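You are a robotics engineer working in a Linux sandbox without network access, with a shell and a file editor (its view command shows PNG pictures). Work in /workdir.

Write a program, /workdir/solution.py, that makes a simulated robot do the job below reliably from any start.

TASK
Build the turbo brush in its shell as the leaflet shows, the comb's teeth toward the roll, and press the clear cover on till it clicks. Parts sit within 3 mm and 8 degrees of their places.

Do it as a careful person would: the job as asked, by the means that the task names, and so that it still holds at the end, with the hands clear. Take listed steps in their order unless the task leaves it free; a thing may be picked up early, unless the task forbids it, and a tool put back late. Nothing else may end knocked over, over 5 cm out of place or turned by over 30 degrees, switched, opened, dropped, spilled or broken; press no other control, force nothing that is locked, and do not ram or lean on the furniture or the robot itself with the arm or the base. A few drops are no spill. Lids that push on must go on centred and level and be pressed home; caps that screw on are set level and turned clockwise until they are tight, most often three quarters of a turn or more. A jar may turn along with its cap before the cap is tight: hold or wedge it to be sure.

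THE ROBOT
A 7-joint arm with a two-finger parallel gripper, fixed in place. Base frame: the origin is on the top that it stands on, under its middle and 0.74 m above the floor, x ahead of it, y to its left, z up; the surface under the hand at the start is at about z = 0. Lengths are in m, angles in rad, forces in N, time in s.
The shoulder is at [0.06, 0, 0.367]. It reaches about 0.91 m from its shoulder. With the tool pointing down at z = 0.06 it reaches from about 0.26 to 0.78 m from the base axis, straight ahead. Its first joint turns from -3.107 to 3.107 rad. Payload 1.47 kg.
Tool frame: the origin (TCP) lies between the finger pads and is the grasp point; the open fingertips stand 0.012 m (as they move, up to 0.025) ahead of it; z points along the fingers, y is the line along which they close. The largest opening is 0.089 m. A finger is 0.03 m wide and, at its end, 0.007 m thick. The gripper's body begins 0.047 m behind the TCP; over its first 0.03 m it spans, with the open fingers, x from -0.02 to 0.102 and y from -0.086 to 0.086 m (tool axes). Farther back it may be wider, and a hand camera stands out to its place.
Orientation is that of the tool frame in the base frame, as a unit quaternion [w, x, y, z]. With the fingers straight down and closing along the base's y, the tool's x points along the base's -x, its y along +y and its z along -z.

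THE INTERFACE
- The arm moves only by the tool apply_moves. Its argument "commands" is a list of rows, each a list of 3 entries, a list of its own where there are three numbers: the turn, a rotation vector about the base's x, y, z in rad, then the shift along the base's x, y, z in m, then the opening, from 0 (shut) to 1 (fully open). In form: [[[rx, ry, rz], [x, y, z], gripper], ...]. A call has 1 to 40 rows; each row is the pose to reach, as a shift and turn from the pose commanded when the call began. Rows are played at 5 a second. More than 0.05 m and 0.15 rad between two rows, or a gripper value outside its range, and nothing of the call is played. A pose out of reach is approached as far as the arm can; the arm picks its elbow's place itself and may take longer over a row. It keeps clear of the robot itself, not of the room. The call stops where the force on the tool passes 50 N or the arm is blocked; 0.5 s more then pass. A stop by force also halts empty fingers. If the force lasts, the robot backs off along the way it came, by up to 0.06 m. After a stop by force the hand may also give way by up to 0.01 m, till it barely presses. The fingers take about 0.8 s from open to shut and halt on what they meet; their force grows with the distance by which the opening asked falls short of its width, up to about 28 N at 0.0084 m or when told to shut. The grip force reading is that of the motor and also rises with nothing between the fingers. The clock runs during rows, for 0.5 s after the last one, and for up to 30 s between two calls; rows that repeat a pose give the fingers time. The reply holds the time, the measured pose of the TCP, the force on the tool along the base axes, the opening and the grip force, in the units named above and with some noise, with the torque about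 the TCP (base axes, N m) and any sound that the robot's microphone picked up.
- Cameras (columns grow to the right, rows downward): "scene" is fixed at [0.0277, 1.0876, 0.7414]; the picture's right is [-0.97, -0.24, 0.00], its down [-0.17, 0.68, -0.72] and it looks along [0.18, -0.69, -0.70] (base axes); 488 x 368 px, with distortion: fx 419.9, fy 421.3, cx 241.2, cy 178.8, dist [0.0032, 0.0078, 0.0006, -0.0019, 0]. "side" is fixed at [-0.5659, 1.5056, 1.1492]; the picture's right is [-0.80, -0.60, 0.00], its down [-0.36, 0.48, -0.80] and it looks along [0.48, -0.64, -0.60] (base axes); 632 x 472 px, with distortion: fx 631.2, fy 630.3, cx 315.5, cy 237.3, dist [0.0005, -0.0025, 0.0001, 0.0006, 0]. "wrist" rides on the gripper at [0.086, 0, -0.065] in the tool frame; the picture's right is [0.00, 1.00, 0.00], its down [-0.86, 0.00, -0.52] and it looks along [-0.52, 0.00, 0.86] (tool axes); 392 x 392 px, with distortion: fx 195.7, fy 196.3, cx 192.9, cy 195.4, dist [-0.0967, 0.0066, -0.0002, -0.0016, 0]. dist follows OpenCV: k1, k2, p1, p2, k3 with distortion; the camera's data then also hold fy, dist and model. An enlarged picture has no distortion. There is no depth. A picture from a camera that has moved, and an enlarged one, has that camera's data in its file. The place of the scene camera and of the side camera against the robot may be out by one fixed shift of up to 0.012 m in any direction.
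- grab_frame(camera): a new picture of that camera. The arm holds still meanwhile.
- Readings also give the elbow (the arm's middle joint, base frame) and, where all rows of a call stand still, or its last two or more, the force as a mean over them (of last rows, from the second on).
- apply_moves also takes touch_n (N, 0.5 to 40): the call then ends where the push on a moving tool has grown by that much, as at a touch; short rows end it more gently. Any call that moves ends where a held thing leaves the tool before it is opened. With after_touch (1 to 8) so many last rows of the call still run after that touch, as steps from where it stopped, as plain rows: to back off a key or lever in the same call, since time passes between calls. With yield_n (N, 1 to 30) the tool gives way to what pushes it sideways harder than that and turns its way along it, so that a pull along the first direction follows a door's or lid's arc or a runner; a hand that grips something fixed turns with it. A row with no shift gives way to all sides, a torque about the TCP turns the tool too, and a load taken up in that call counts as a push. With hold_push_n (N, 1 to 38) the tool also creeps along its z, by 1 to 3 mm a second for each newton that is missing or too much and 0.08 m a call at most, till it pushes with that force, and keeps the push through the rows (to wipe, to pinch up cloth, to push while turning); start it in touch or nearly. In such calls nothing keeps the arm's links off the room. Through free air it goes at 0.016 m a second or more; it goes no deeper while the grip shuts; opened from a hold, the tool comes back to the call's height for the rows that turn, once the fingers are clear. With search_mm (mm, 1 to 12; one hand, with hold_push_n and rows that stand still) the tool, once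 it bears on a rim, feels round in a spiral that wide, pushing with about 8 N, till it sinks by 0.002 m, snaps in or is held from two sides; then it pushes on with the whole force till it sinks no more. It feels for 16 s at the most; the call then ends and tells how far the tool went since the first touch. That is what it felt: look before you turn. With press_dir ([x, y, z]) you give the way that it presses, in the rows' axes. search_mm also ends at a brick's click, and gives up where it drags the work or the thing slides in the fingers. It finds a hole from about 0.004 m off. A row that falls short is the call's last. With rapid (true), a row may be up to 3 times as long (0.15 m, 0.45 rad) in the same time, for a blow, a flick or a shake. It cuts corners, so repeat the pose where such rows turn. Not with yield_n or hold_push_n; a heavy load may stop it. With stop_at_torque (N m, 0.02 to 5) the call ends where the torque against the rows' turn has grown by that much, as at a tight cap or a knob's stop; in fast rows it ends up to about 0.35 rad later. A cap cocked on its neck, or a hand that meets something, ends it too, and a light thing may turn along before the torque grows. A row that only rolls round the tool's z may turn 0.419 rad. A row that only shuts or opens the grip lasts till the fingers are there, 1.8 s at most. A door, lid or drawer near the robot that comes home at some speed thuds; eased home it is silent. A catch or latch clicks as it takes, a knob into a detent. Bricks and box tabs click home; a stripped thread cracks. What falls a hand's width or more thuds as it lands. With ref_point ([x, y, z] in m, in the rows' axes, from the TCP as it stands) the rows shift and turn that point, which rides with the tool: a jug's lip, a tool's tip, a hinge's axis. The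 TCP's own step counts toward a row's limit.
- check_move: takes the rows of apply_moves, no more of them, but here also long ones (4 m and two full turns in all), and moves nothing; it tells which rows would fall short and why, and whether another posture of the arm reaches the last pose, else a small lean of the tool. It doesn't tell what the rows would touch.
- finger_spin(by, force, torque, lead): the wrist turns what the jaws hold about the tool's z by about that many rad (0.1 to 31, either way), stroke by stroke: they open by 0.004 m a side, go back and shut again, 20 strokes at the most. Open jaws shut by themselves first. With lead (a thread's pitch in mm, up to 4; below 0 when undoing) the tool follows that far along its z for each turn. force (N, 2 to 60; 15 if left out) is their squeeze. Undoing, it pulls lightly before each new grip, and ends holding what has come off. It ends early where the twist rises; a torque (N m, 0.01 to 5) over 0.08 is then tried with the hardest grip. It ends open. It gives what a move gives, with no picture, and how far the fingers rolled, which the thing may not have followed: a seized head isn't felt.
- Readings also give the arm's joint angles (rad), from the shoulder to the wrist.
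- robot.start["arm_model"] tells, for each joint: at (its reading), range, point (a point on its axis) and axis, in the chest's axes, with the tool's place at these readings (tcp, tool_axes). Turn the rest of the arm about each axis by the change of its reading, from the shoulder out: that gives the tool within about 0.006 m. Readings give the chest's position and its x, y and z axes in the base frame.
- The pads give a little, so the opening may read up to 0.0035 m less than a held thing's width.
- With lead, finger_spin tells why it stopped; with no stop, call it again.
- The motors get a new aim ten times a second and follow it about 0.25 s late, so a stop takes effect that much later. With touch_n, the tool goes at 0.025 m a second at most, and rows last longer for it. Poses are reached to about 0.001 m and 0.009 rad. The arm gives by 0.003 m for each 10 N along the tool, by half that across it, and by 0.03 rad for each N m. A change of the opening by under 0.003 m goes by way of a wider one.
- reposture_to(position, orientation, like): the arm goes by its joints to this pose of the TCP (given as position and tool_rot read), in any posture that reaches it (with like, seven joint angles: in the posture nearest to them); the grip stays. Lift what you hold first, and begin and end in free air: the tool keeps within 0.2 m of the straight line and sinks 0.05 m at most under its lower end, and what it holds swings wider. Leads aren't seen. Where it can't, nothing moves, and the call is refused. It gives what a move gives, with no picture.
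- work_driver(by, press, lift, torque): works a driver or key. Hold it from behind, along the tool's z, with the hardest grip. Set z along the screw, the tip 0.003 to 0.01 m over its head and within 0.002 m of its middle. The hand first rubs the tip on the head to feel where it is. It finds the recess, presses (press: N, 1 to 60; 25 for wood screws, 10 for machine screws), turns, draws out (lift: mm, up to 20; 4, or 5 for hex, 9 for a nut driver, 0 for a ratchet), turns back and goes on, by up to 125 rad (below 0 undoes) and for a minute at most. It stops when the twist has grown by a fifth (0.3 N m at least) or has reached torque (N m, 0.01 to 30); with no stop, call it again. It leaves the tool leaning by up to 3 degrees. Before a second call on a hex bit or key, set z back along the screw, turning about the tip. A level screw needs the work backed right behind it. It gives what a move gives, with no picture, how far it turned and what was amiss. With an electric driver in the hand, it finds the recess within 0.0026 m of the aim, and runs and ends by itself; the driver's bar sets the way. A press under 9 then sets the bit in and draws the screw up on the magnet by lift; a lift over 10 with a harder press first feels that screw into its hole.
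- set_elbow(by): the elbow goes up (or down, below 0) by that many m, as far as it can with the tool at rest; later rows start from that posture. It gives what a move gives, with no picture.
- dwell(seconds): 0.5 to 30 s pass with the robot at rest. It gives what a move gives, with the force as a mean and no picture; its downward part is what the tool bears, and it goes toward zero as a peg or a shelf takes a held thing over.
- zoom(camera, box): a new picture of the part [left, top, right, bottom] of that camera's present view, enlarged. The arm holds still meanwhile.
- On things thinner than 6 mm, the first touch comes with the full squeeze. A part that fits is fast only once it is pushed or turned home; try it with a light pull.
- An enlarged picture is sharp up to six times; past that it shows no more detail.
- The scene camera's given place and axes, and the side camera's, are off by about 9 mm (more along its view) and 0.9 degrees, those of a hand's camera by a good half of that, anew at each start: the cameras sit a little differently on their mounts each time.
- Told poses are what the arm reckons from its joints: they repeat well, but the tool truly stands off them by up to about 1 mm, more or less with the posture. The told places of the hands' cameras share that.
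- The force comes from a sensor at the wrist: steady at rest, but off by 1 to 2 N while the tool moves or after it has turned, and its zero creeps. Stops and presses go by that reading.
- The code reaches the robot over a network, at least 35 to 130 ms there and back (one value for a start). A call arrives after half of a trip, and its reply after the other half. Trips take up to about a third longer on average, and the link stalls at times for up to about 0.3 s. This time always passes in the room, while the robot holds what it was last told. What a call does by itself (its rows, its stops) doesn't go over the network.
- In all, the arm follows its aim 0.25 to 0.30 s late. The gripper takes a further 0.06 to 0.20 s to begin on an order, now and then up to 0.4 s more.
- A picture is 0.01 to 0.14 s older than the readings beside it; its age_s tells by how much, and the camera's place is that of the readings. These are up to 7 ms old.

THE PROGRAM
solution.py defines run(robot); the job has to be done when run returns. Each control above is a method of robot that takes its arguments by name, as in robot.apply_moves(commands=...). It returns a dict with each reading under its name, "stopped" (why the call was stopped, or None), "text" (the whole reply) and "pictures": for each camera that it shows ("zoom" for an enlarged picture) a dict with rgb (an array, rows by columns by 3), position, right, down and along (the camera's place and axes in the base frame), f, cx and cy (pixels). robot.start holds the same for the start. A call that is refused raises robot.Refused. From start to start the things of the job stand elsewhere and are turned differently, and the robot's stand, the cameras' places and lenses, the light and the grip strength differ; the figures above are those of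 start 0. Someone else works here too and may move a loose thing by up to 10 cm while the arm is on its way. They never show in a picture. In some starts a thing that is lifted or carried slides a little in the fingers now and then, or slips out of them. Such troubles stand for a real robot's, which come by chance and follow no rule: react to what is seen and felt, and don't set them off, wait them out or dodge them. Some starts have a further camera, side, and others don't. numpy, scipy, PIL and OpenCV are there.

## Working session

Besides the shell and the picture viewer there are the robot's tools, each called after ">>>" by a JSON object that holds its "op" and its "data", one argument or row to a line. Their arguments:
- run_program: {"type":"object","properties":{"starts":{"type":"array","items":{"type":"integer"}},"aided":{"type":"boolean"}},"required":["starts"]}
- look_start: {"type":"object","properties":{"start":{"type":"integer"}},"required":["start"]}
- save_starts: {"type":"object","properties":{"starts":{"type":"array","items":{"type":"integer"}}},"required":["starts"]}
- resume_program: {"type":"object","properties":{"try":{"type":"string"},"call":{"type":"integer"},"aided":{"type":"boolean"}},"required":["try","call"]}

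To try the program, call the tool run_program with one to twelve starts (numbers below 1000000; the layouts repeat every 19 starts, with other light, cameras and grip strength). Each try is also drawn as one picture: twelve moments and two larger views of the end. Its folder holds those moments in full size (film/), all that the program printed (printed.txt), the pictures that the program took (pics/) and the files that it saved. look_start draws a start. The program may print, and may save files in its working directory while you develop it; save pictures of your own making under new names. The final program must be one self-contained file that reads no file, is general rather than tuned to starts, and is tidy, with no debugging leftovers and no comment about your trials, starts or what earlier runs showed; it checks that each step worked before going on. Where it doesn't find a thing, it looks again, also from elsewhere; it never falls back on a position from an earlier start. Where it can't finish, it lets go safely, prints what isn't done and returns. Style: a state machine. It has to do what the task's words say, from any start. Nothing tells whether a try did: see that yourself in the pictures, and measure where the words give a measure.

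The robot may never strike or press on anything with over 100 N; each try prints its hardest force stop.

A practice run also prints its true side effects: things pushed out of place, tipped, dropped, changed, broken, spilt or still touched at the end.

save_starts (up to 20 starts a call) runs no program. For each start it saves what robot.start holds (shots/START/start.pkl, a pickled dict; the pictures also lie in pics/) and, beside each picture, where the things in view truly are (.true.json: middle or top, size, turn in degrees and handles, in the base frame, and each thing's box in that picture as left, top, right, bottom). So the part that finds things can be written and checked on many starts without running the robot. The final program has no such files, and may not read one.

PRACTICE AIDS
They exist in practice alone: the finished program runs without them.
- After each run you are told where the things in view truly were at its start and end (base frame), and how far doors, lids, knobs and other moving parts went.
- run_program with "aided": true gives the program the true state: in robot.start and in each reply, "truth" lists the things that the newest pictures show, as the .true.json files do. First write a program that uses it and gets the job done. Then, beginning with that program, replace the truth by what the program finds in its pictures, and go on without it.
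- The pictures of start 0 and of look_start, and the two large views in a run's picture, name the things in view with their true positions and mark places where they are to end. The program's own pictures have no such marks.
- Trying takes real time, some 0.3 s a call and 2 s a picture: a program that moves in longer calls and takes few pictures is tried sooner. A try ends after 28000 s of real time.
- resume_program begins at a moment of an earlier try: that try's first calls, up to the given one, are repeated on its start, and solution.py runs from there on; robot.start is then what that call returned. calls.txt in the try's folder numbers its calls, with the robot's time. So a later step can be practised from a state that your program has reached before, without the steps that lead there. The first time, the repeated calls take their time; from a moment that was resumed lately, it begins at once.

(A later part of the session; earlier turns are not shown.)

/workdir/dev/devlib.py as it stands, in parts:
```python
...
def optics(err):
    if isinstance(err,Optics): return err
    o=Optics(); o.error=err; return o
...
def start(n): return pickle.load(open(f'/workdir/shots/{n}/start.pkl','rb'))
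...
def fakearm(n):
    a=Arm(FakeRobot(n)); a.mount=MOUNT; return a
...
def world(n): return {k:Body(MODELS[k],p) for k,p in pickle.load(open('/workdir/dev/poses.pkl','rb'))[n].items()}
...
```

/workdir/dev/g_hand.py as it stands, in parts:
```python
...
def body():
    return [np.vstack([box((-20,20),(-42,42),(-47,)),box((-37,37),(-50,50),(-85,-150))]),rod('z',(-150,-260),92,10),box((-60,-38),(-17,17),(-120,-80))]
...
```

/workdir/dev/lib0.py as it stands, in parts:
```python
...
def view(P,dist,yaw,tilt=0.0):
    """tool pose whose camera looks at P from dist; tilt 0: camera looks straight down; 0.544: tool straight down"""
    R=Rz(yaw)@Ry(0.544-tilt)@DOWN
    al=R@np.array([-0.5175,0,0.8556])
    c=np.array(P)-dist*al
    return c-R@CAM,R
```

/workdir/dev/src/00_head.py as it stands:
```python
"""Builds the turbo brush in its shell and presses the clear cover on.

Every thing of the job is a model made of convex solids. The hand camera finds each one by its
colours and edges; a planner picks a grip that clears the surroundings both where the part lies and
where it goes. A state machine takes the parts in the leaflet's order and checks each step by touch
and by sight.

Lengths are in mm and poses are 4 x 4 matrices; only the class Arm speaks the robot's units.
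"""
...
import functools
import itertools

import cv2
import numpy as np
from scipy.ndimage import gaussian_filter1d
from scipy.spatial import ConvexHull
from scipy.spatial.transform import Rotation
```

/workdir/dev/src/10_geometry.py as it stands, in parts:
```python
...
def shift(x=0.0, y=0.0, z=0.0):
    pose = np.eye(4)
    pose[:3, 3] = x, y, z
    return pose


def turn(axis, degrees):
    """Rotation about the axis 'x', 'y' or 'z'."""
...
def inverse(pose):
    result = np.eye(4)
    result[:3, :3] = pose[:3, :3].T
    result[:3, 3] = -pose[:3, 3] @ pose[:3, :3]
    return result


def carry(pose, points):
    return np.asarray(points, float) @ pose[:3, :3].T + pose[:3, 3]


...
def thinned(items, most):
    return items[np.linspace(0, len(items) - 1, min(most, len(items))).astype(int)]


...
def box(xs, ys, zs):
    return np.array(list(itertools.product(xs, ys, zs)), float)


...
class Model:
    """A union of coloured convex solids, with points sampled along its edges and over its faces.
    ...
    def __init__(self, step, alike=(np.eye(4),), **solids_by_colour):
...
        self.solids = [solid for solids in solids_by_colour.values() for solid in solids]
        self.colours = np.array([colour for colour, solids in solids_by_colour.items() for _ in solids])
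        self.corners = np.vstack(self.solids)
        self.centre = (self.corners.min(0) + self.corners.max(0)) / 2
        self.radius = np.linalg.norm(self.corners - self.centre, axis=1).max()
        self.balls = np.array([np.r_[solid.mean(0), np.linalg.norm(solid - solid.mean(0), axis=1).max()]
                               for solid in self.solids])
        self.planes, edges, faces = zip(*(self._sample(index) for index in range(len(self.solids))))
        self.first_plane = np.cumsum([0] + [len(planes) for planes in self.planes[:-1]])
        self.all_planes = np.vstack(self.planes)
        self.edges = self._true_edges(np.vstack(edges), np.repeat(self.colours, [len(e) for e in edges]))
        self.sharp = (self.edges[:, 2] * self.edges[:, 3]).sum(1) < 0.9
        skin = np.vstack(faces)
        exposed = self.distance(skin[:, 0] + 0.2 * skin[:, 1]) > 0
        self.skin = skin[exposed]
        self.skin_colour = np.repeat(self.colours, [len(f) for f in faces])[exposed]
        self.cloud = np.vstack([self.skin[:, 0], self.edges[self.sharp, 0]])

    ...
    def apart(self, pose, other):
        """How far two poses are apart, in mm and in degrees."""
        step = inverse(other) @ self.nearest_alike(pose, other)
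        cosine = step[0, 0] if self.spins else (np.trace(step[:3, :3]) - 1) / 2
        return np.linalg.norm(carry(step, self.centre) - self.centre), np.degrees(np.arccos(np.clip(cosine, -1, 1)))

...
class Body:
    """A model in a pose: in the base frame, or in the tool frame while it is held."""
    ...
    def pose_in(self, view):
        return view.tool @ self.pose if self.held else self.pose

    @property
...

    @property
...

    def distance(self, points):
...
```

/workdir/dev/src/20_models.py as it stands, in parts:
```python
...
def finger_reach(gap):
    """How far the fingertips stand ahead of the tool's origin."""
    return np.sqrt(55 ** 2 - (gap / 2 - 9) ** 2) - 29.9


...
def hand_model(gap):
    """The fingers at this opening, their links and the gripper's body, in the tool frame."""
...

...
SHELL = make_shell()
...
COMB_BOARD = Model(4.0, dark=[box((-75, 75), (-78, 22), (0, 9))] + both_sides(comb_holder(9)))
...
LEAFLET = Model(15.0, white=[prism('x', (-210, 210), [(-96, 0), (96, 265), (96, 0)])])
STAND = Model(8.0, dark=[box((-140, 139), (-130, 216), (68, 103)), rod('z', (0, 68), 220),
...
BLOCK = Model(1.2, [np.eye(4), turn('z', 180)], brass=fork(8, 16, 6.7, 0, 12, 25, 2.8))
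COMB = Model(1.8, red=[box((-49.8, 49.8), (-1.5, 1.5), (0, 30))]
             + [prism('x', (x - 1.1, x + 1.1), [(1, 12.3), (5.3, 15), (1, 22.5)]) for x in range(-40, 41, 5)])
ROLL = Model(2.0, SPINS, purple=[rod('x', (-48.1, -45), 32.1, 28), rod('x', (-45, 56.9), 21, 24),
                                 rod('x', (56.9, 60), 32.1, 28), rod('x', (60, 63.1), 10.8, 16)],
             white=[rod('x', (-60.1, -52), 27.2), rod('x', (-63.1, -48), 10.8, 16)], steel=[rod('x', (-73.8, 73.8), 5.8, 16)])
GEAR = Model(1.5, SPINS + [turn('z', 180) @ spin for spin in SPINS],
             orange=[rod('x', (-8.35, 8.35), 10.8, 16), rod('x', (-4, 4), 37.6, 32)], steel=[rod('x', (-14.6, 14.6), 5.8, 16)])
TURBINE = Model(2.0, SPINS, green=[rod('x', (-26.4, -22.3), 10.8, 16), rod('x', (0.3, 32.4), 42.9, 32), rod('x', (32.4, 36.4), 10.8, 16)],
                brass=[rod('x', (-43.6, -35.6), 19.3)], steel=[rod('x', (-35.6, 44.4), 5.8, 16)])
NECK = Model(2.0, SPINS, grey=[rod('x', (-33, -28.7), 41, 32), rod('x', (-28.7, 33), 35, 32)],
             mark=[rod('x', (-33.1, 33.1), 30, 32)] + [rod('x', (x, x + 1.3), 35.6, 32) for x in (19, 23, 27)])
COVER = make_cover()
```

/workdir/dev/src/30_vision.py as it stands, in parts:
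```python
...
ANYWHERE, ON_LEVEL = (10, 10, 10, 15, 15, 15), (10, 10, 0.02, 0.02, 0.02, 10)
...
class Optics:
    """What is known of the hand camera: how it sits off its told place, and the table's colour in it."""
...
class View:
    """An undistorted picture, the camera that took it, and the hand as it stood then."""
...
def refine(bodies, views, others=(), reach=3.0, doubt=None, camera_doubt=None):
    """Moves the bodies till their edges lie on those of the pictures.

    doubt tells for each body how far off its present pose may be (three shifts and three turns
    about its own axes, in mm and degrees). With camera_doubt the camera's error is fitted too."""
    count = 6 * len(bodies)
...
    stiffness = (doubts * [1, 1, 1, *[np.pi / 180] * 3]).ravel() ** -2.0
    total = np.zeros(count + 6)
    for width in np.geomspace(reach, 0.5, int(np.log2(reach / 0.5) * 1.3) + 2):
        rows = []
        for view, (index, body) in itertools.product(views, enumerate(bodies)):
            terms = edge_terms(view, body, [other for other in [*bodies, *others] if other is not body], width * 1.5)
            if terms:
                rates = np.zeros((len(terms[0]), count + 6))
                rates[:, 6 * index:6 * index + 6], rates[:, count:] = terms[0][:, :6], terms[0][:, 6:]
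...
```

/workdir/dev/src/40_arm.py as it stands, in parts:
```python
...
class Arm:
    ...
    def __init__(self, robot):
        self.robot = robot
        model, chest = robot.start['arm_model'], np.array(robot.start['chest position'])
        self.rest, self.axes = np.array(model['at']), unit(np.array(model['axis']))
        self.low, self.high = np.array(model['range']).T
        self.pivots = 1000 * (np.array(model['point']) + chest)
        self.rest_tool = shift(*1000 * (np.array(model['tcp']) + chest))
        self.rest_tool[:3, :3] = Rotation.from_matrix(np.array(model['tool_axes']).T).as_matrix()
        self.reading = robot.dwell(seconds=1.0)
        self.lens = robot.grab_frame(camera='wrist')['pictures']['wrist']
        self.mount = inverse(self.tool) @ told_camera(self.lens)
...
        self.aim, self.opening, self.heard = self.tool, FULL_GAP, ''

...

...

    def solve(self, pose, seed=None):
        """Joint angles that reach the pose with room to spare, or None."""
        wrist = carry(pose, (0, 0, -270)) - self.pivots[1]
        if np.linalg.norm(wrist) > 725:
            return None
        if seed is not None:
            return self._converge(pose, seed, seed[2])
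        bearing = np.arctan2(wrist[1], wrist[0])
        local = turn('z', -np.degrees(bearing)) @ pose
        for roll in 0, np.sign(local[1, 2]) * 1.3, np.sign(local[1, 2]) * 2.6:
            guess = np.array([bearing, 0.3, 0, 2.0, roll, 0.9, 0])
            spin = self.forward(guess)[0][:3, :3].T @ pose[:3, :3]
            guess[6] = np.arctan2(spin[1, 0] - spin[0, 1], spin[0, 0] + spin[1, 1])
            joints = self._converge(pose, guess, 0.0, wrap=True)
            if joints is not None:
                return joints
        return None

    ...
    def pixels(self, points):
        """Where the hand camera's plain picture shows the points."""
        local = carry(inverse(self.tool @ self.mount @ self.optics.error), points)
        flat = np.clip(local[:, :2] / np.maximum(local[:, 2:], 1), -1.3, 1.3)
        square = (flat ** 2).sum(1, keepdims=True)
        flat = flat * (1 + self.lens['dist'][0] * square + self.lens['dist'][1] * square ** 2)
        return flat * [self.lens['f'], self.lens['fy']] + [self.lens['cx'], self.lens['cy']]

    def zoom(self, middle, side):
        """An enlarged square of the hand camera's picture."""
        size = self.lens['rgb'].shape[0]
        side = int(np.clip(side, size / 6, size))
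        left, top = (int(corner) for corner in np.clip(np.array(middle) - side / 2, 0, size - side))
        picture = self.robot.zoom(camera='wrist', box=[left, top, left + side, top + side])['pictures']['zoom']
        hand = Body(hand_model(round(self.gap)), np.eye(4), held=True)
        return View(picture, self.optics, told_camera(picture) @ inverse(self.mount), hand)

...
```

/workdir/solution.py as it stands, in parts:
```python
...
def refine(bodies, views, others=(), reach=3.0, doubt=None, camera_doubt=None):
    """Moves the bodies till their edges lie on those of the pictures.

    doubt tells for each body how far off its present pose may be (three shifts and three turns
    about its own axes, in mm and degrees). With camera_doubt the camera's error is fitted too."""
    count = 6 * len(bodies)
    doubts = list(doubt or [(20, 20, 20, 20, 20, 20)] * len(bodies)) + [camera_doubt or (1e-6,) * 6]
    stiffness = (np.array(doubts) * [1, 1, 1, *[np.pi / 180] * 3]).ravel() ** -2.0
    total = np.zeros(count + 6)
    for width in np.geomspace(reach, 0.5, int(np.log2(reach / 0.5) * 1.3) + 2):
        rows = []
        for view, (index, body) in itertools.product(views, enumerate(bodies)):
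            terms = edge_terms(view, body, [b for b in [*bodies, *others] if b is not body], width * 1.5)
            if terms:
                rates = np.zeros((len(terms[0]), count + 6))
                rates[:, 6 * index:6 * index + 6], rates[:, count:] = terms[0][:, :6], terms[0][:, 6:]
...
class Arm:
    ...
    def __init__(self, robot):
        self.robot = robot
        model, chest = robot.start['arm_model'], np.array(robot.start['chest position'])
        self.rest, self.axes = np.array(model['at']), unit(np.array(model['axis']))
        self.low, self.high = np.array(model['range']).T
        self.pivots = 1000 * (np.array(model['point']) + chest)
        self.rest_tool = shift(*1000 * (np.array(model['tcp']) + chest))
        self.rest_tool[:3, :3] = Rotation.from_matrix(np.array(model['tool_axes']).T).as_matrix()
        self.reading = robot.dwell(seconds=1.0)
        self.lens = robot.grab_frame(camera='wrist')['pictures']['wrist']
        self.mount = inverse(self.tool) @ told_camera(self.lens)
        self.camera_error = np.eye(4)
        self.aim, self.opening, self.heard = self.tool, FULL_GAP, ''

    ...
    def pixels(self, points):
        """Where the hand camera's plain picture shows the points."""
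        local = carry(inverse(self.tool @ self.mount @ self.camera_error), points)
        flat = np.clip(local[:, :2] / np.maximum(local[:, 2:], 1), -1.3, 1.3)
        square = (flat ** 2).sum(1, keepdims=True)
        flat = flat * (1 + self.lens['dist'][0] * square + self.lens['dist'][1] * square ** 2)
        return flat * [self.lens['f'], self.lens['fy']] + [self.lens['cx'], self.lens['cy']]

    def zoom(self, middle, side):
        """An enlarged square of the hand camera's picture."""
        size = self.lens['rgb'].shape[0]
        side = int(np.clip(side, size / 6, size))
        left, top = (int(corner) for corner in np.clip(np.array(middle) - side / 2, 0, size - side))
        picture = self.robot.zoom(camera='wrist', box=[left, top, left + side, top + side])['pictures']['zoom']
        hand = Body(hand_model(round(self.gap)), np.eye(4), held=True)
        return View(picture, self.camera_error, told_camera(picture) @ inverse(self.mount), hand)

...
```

```bash
cd /workdir/dev; python - <<'E'
s=open('src/00_head.py').read()
s=s.replace("import functools\n","import collections\nimport functools\n")
open('src/00_head.py','w').write(s)
s=open('src/30_vision.py').read()
s=s.replace('''    doubts = list(doubt or [ANYWHERE] * len(bodies)) + [camera_doubt or (1e-6,) * 6]
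''','''    doubts = np.array(list(doubt or [ANYWHERE] * len(bodies)) + [camera_doubt or (1e-6,) * 6], float)
    doubts[[index for index, body in enumerate(bodies) if body.model.spins], 3] = 0.01
''').replace("stiffness = (np.array(doubts) * [1","stiffness = (doubts * [1")
open('src/30_vision.py','w').write(s)
s=open('src/10_geometry.py').read()
s=s.replace('''        self.step, self.alike, self.main_colour = step, np.array(alike), next(iter(solids_by_colour))
''','''        self.step, self.main_colour = step, next(iter(solids_by_colour))
        self.alike, self.spins = np.array(alike), len(alike) > 2
''').replace('''        spun = len(self.alike) > 2
        cosine = step[0, 0] if spun else''','''        cosine = step[0, 0] if self.spins else''')
s=s.replace('''        return view.tool @ self.pose if self.held else self.pose
''','''        return view.tool @ self.pose if self.held else self.pose

    @property
    def middle(self):
        return carry(self.pose, self.model.centre)

    @property
    def corners(self):
        return carry(self.pose, self.model.corners)

    def distance(self, points):
        return self.model.distance(carry(inverse(self.pose), points))
''')
open('src/10_geometry.py','w').write(s)
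s=open('src/20_models.py').read()
s=s.replace("SPINS = [turn('x', angle) for angle in range(0, 360, 5)]","SPINS = [turn('x', angle) for angle in range(0, 360, 10)]")
s=s.replace("LEAFLET = Model","WALL = Model(200.0, clear=[box((-900, 1200), (445, 900), (0, 1200))])\nLEAFLET = Model")
open('src/20_models.py','w').write(s)
s=open('src/40_arm.py').read()
s=s.replace("self.camera_error = np.eye(4)","self.optics = Optics()").replace("self.mount @ self.camera_error","self.mount @ self.optics.error").replace("View(picture, self.camera_error,","View(picture, self.optics,")
open('src/40_arm.py','w').write(s)
E
cat > src/50_plan.py <<'E'


# ---------------------------------------------------------------------------------------------
# The parts, and the ways to grip and move them
# ---------------------------------------------------------------------------------------------

CARRY_HEIGHT = 75.0
STEEPEST_LEAN = 56.0

Grip = collections.namedtuple('Grip', 'pose width cost')
Grip.__doc__ = "The tool's pose in a part's frame, the part's width there, and how poor a hold that is."
Stance = collections.namedtuple('Stance', 'cost place tool opening empty loaded')
Stance.__doc__ = """How the hand stands at a part: the part's and the tool's pose, the fingers' opening, and the
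(pose, joints) above it from which the empty hand and the loaded hand come in."""
Move = collections.namedtuple('Move', 'cost grip pick site')


def grips(point, closing, width, depth, leans=range(-50, 51, 10), cost=0.0):
    """Grips that close along a part's axis on a point of it, best with the fingertips depth beyond it."""
    base = shift(*point) @ turn('z', 90 * (closing == 'x'))
    return [Grip(base @ turn('y', 180 + lean) @ turn('z', flip) @ shift(aside, 0, deep - finger_reach(width)), width,
                 cost + (aside / 13) ** 2 + 1.5 * abs(1 - deep / depth))
            for lean, flip, aside, deep in itertools.product(leans, (0, 180), (0, 6, -6, 11, -11), (2.5, 4, 5, 7, 10))
            if deep < 1.5 * depth]


class Part:
    """A part of the brush: its seat in the shell's frame, the ways in which it may lie about (the first
    few, as many as steady, will do to put it down), and its body once it has been seen."""

    def __init__(self, name, model, seat, rests, steady, holds):
        self.name, self.model, self.seat, self.rests = name, model, seat, rests
        self.stable = [shift(z=-carry(rest, model.corners)[:, 2].min()) @ rest for rest in rests[:steady]]
        self.grips = sorted(holds, key=lambda grip: grip.cost)
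        self.body = None


def make_parts():
    """The parts in the leaflet's order."""
    def tilts(*angles):
        return [turn('y', angle) for angle in angles]

    around = range(-180, 180, 15)
    block = [grip for closing, width, cost in (('x', 8, 0.0), ('y', 16, 0.3)) for height in (20, 12.5, 5)
             for grip in grips((0, 0, height), closing, width, 5, around, cost)]
    block_rests = tilts(0, 90) + [turn('x', 90), turn('x', 180)]
    return [
        Part('first bearing block', BLOCK, shift(-67.3, -46, 13), block_rests, 2, block),
        Part('second bearing block', BLOCK, shift(67.3, -46, 13), block_rests, 2, block),
        Part('comb', COMB, shift(0, -69, 13), [np.eye(4), turn('x', 90), turn('x', -80)], 0,
             [grip for x in (0, -18, 18, -32, 32) for grip in grips((x, 0, 26.7), 'y', 3, 4, cost=abs(x) / 25)]),
        Part('brush roll', ROLL, shift(0, -46, 28), tilts(0), 1,
             [grip for x in (0, -25, 30) for grip in grips((x, 0, 0), 'y', 32, 7, cost=abs(x) / 25)]),
        Part('gear', GEAR, shift(-56.25, -16, 35.7), tilts(0, 30, 56, 90), 1,
             grips((0, 0, 14), 'x', 8, 5, [0]) + grips((0, 0, 0), 'y', 37.6, 7, cost=1.0)),
        Part('turbine', TURBINE, shift(-16.35, 11, 35.7), tilts(0, -17, 60, -60), 1, grips((16.3, 0, 0), 'y', 42.9, 7)),
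        Part('hose neck', NECK, shift(0, 72.6, 35.5) @ turn('z', 90), tilts(2.8, 90, -90), 1,
             grips((0, 0, 0), 'y', 35, 7) + grips((0, 0, 13), 'x', 66, 5, [0], cost=1.5)),
        Part('cover', COVER, shift(0, -14, 21), tilts(0), 1,
             grips((0, -4, 52), 'x', 13.6, 5) + grips((0, -3.4, 52), 'y', 41, 5, cost=1.0))]


def is_clear(points, bodies, margin):
    return all(body.distance(points).min() > margin for body in bodies)


class Site:
    """A pose of a part among the other things, where the hand may take it or leave it."""

    def __init__(self, arm, part, pose, small, large):
        self.arm, self.part, self.pose, self.large = arm, part, pose, large
        middle = carry(pose, part.model.centre)
        self.small = [body for body in small if np.linalg.norm(body.middle - middle) < body.model.radius + 220]
        self.cloud = np.vstack([np.empty((0, 3))] + [carry(body.pose, body.model.cloud) for body in self.small])
        self.own = thinned(part.model.cloud, 1500)
        self.rise = CARRY_HEIGHT - carry(pose, part.model.corners)[:, 2].min()
        self.stances, self.out_of_reach = {}, set()

    def clearance(self, tool, gap):
        """How near the hand comes to the table and the small things, up to 5 mm."""
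        hand = hand_model(round(gap))
        tips = carry(tool, hand.corners[hand.corners[:, 2] > 0])
        near = self.cloud[(self.cloud - tool[:3, 3]) @ tool[:3, 2] < finger_reach(gap) + 5]
        near = carry(inverse(tool), near)
        near = near[np.abs(near[:, :2]).max(1) < gap / 2 + 45 - np.minimum(near[:, 2], 0)]
        return min(5.0, carry(tool, hand.corners)[:, 2].min(), hand.distance(near).min(initial=5),
                   *(body.distance(tips).min() for body in self.small))

    def stance(self, grip):
        """The best stance for this grip, or None."""
        key = grip.pose.tobytes()
        if key not in self.stances:
            places = self.pose @ self.part.model.alike
            leans = np.degrees(np.arccos(np.clip(-places[:, 2, :3] @ grip.pose[:3, 2], -1, 1)))
            best = None
            for lean, place in sorted(zip(leans, places), key=lambda pair: pair[0]):
                if lean > STEEPEST_LEAN or best and best.cost <= (lean / 40) ** 2:
                    break
                best = self._try(grip, place, (lean / 40) ** 2, best.cost if best else np.inf) or best
            self.stances[key] = best
        return self.stances[key]

    def _try(self, grip, place, cost, bound):
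        tool = place @ grip.pose
        posture = (np.round(tool[:3, :3], 2) + 0).tobytes(), (np.round(tool[:3, 3] / 12) + 0).tobytes()
        if posture in self.out_of_reach:
            return None
        shut = self.clearance(tool, grip.width)
        if shut < 0.4 or hand_model(round(grip.width + 2)).distance(carry(inverse(grip.pose), self.own)).min() < 0:
            return None
        rooms = {play: min(shut, self.clearance(tool, grip.width + 2 * play)) for play in (5.5, 3.5, 2)}
        play = max(rooms, key=lambda play: min(play, 1.5 * rooms[play]) + play / 100)
        room = min(rooms[play], *(self.clearance(shift(z=up) @ tool, grip.width) for up in (6, 14)))
        cost += 0.5 * max(0, 3 - room) + 0.1 * (5.5 - play)
        if room < 0.4 or cost >= bound:
            return None
        joints = self.arm.solve(tool) if self._clears_large(tool, grip.width + 2 * play) else None
        empty = joints is not None and self._hover(tool, joints, [tool @ shift(z=-70)], grip)
        lifted = shift(z=25) @ tool
        loaded = empty and self._hover(lifted, joints, [shift(z=self.rise) @ tool, lifted @ shift(z=(self.rise - 25) / tool[2, 2])],
                                       grip, loaded=True)
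        if not loaded:
            self.out_of_reach.add(posture)
            return None
        cost += 2 * max(0, 0.35 - self.arm.slack(joints))
        return Stance(cost, place, tool, grip.width + 2 * play, empty, loaded) if cost < bound else None

    def _clears_large(self, tool, gap):
        return is_clear(carry(tool, thinned(hand_model(round(gap)).cloud, 500)), self.large, 5)

    def _hover(self, start, joints, choices, grip, loaded=False):
        """The first of the poses that the hand can reach from start along a free, straight way."""
        for hover in choices:
            way = [shift(*part * (hover[:3, 3] - start[:3, 3])) @ start for part in (0.3, 0.65, 1)]
            in_the_way = self.large + (self.small if np.abs(hover[:2, 3] - start[:2, 3]).max() > 1 else [])
            if all(self._clears_large(tool, grip.width + 11) and self.clearance(tool, grip.width) > 0.4
                   and (not loaded or is_clear(carry(tool @ inverse(grip.pose), thinned(self.own, 150)), in_the_way, 4)) for tool in way):
                there = self.arm.solve(hover, joints)
                if there is not None:
                    return hover, there
        return None


def best_move(start, end, bound=np.inf, shunned=()):
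    """The cheapest way under bound to take a part from one site to another in one grip, or None."""
    best = None
    for grip in start.part.grips:
        if grip.cost >= bound:
            break
        first, second = (end, start) if grip.pose.tobytes() in end.stances else (start, end)
        one = all(site.might_suit(grip) for site in (start, end)) and not any(grip is other for other in shunned) and first.stance(grip)
        other = one and grip.cost + one.cost < bound and second.stance(grip)
        if other and grip.cost + one.cost + other.cost < bound:
            best = Move(grip.cost + one.cost + other.cost, grip, start.stance(grip), end)
            bound = best.cost - 0.05
    return best


def next_move(start, goal, stops, shunned):
    """The move straight to the goal, or else to a stop on the table from which a better grip gets there."""
    best = best_move(start, goal, shunned=shunned)
    bound = best.cost - 3.0 if best else np.inf
    fallback = None
    for stop in stops if bound > 0 else ():
        first = best_move(start, stop, bound, shunned)
        second = first and best_move(stop, goal, bound - first.cost)
        if second:
            best, bound = first, first.cost + second.cost - 0.3
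        elif first and abs(stop.pose[2, 2] - start.pose[2, 2]) > 0.5 and (not fallback or first.cost < fallback.cost):
            fallback = first
    return best or fallback
E
python - <<'E'
s=open('/workdir/dev/src/50_plan.py').read()
s=s.replace('''    def stance(self, grip):
''','''    def might_suit(self, grip):
        return (self.downs @ grip.pose[:3, 2]).max() > np.cos(np.radians(STEEPEST_LEAN))

    def stance(self, grip):
''')
s=s.replace('''        self.stances, self.out_of_reach = {}, set()
''','''        self.places = pose @ part.model.alike
        self.downs = -self.places[:, 2, :3]
        self.stances, self.out_of_reach = {}, set()
''')
s=s.replace('''            places = self.pose @ self.part.model.alike
            leans = np.degrees(np.arccos(np.clip(-places[:, 2, :3] @ grip.pose[:3, 2], -1, 1)))
''','''            leans = np.degrees(np.arccos(np.clip(self.downs @ grip.pose[:3, 2], -1, 1)))
''').replace("sorted(zip(leans, places)","sorted(zip(leans, self.places)")
open('/workdir/dev/src/50_plan.py','w').write(s)
s=open('/workdir/dev/src/40_arm.py').read()
s=s.replace('''    def solve(self, pose, seed=None):''','''    def slack(self, joints):
        """How far the joints are from their limits, and the elbow from being stretched, in rad."""
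        return min((joints - self.low).min(), (self.high - joints).min())

    def solve(self, pose, seed=None):''')
open('/workdir/dev/src/40_arm.py','w').write(s)
E
cat > t_plan.py <<'E'
from devlib import *
KEY={'first bearing block':'block1','second bearing block':'block2','comb':'comb','brush roll':'roll','gear':'gear','turbine':'turbine','hose neck':'neck','cover':'cover'}
def desc(site,g):
    s=site.stance(g); return f'lean {np.degrees(np.arccos(-s.tool[2,2])):.0f} c{s.cost:.1f} op{(s.opening-g.width)/2:.1f} q5 {s.empty[1][4]:.1f}'
def stops_for(arm,part,S,small,large):
    g=carry(S,[(x,y,0) for x in range(-340,380,20) for y in range(-260,220,20)]); r=np.hypot(g[:,0]-60,g[:,1])
    room=np.min([b.distance(g+(0,0,5)) for b in small+large]+[large[0].distance(g+(0,0,80))],0)
    ok=(room>part.model.radius+ (25 if part.model.radius<80 else -10))&(r>260)&(r<640); g=g[ok]; c=np.abs(r[ok]-450)/100-np.minimum(room[ok],120)/40
    if not len(g): return []
    p=g[np.argmin(c)]; a=np.degrees(np.arctan2(p[1],p[0]-60))
    return [Site(arm,part,shift(*p)@turn('z',a+y)@rest,small,large) for rest in part.stable for y in range(15,360,60)]
if __name__=='__main__':
  for n in map(int,sys.argv[1:]):
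    W=world(n); arm=fakearm(n); S=W['shell'].pose; large=[W['stand'],W['leaflet'],Body(WALL,S)]; out=f'== {n}\n'
    for part in make_parts():
        k=KEY[part.name]; t0=time.time(); line=f'  {k:8s} r{np.hypot(*(W[k].middle[:2]-(60,0))):.0f}'
        for leg in range(3):
            small=[b for j,b in W.items() if j not in (k,'stand','leaflet')]
            a=Site(arm,part,W[k].pose,small,large); g=Site(arm,part,S@part.seat,small,large)
            m=next_move(a,g,stops_for(arm,part,S,small,large),[])
            if not m: line+=f' NONE pick {sum(x is not None for x in a.stances.values())} place {sum(x is not None for x in g.stances.values())}'; break
            line+=f' | w{m.grip.width:.0f} g{m.grip.cost:.1f} [{desc(a,m.grip)}] -> {"seat" if m.site is g else "STOP"} [{desc(m.site,m.grip)}]'
            W[k].pose=m.site.pose
            if m.site is g: break
        W[k].pose=S@part.seat; out+=line+f' {time.time()-t0:.1f}s\n'
    print(out,end='',flush=True)
E
export OMP_NUM_THREADS=1 OPENBLAS_NUM_THREADS=1; python -c "
from devlib import *
a=fakearm(0); print(a.low,a.high)"; (timeout 500 python t_plan.py 10 5 16 & timeout 500 python t_plan.py 12 11 0; wait)
```

```text
[-3.05 -2.02 -3.05 -0.05 -3.05 -1.66 -3.05] [3.05 2.06 3.05 3.16 3.05 3.11 3.05]
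== 10
  block1   r319 | w8 g0.8 [lean 0 c0.0 op5.5 q5 0.0] -> seat [lean 0 c0.0 op5.5 q5 0.0] 7.9s
  block2   r252 | w16 g0.5 [lean 13 c0.1 op5.5 q5 -0.8] -> seat [lean 15 c0.3 op5.5 q5 1.0] 19.3s
  comb     r247 | w3 g0.0 [lean 10 c0.2 op5.5 q5 -0.3] -> seat [lean 10 c0.1 op5.5 q5 -0.1] 0.8s
  roll     r580 NONE pick 1121 place 0 173.8s
  gear     r688 | w8 g0.0 [lean 2 c0.0 op5.5 q5 0.0] -> seat [lean 0 c0.3 op5.5 q5 0.0] 0.2s
  turbine  r609 | w43 g0.0 [lean 4 c0.0 op5.5 q5 -0.1] -> seat [lean 10 c0.1 op5.5 q5 -0.5] 1.6s
  neck     r565 | w35 g0.6 [lean 3 c0.0 op5.5 q5 -0.1] -> seat [lean 0 c0.2 op5.5 q5 0.0] 9.7s
  cover    r350 | w14 g0.0 [lean 0 c0.0 op5.5 q5 -0.0] -> seat [lean 0 c0.0 op5.5 q5 0.0] 0.4s
== 12
  block1   r153 | w8 g0.2 [lean 31 c0.6 op5.5 q5 0.1] -> STOP [lean 30 c0.6 op5.5 q5 0.6] | w8 g1.0 [lean 15 c0.1 op5.5 q5 0.4] -> seat [lean 15 c1.4 op5.5 q5 -0.2] 63.9s
  block2   r474 | w8 g0.8 [lean 0 c0.0 op5.5 q5 0.0] -> seat [lean 0 c0.0 op5.5 q5 -0.0] 9.1s
  comb     r490 | w3 g0.0 [lean 9 c0.0 op5.5 q5 0.1] -> seat [lean 10 c0.2 op5.5 q5 0.1] 0.3s
  roll     r160 NONE pick 1379 place 0 157.8s
  gear     r335 | w8 g0.0 [lean 3 c0.0 op5.5 q5 0.1] -> seat [lean 0 c0.7 op5.5 q5 -0.0] 1.5s
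  turbine  r235 | w43 g0.0 [lean 11 c0.2 op5.5 q5 0.1] -> seat [lean 10 c0.1 op5.5 q5 0.6] 5.0s
  neck     r419 | w35 g0.6 [lean 8 c0.0 op5.5 q5 0.2] -> seat [lean 0 c0.2 op5.5 q5 0.0] 6.6s
  cover    r532 | w14 g0.0 [lean 10 c0.1 op5.5 q5 -0.2] -> seat [lean 10 c0.1 op5.5 q5 -0.2] 0.5s
== 5
  block1   r308 | w8 g1.0 [lean 15 c0.1 op5.5 q5 0.1] -> seat [lean 15 c1.7 op5.5 q5 -0.1] 29.2s
  block2   r362 | w16 g0.5 [lean 15 c0.1 op5.5 q5 -0.5] -> seat [lean 15 c0.5 op5.5 q5 0.2] 17.8s
  comb     r345 | w3 g1.3 [lean 10 c0.1 op5.5 q5 0.2] -> seat [lean 10 c0.5 op5.5 q5 0.2] 8.3s
  roll     r178 NONE pick 1307 place 0 126.3s
  gear     r351 | w8 g0.3 [lean 2 c0.0 op5.5 q5 0.1] -> seat [lean 10 c0.8 op5.5 q5 -0.1] 2.4s
  turbine  r251 | w43 g0.0 [lean 11 c0.1 op5.5 q5 0.7] -> seat [lean 14 c0.2 op5.5 q5 0.7] 4.8s
  neck     r444 | w35 g0.6 [lean 5 c0.0 op5.5 q5 -0.1] -> seat [lean 0 c0.3 op5.5 q5 -0.0] 8.2s
  cover    r476 | w14 g0.0 [lean 9 c0.1 op5.5 q5 0.3] -> seat [lean 10 c0.5 op5.5 q5 -0.1] 0.9s
== 11
  block1   r806 | w16 g0.3 [lean 31 c0.6 op5.5 q5 0.6] -> STOP [lean 30 c0.6 op5.5 q5 -0.5] | w8 g0.8 [lean 0 c0.0 op5.5 q5 -0.0] -> seat [lean 0 c0.0 op5.5 q5 -0.0] 33.1s
  block2   r700 | w8 g0.8 [lean 1 c0.0 op5.5 q5 0.0] -> seat [lean 0 c0.0 op5.5 q5 -0.0] 10.9s
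  comb     r652 | w3 g0.0 [lean 0 c0.0 op5.5 q5 -0.0] -> seat [lean 0 c0.0 op5.5 q5 -0.0] 0.2s
  roll     r272 NONE pick 1143 place 0 148.7s
  gear     r365 | w8 g0.0 [lean 2 c0.0 op5.5 q5 0.0] -> seat [lean 0 c0.3 op5.5 q5 -0.0] 0.3s
  turbine  r321 | w43 g0.0 [lean 2 c0.0 op5.5 q5 0.1] -> seat [lean 10 c0.1 op5.5 q5 0.4] 1.6s
  neck     r592 | w35 g0.6 [lean 6 c0.0 op5.5 q5 0.1] -> seat [lean 0 c0.2 op5.5 q5 -0.0] 12.5s
  cover    r773 | w14 g0.2 [lean 31 c0.6 op5.5 q5 0.6] -> seat [lean 30 c0.6 op5.5 q5 0.8] 1.6s
```

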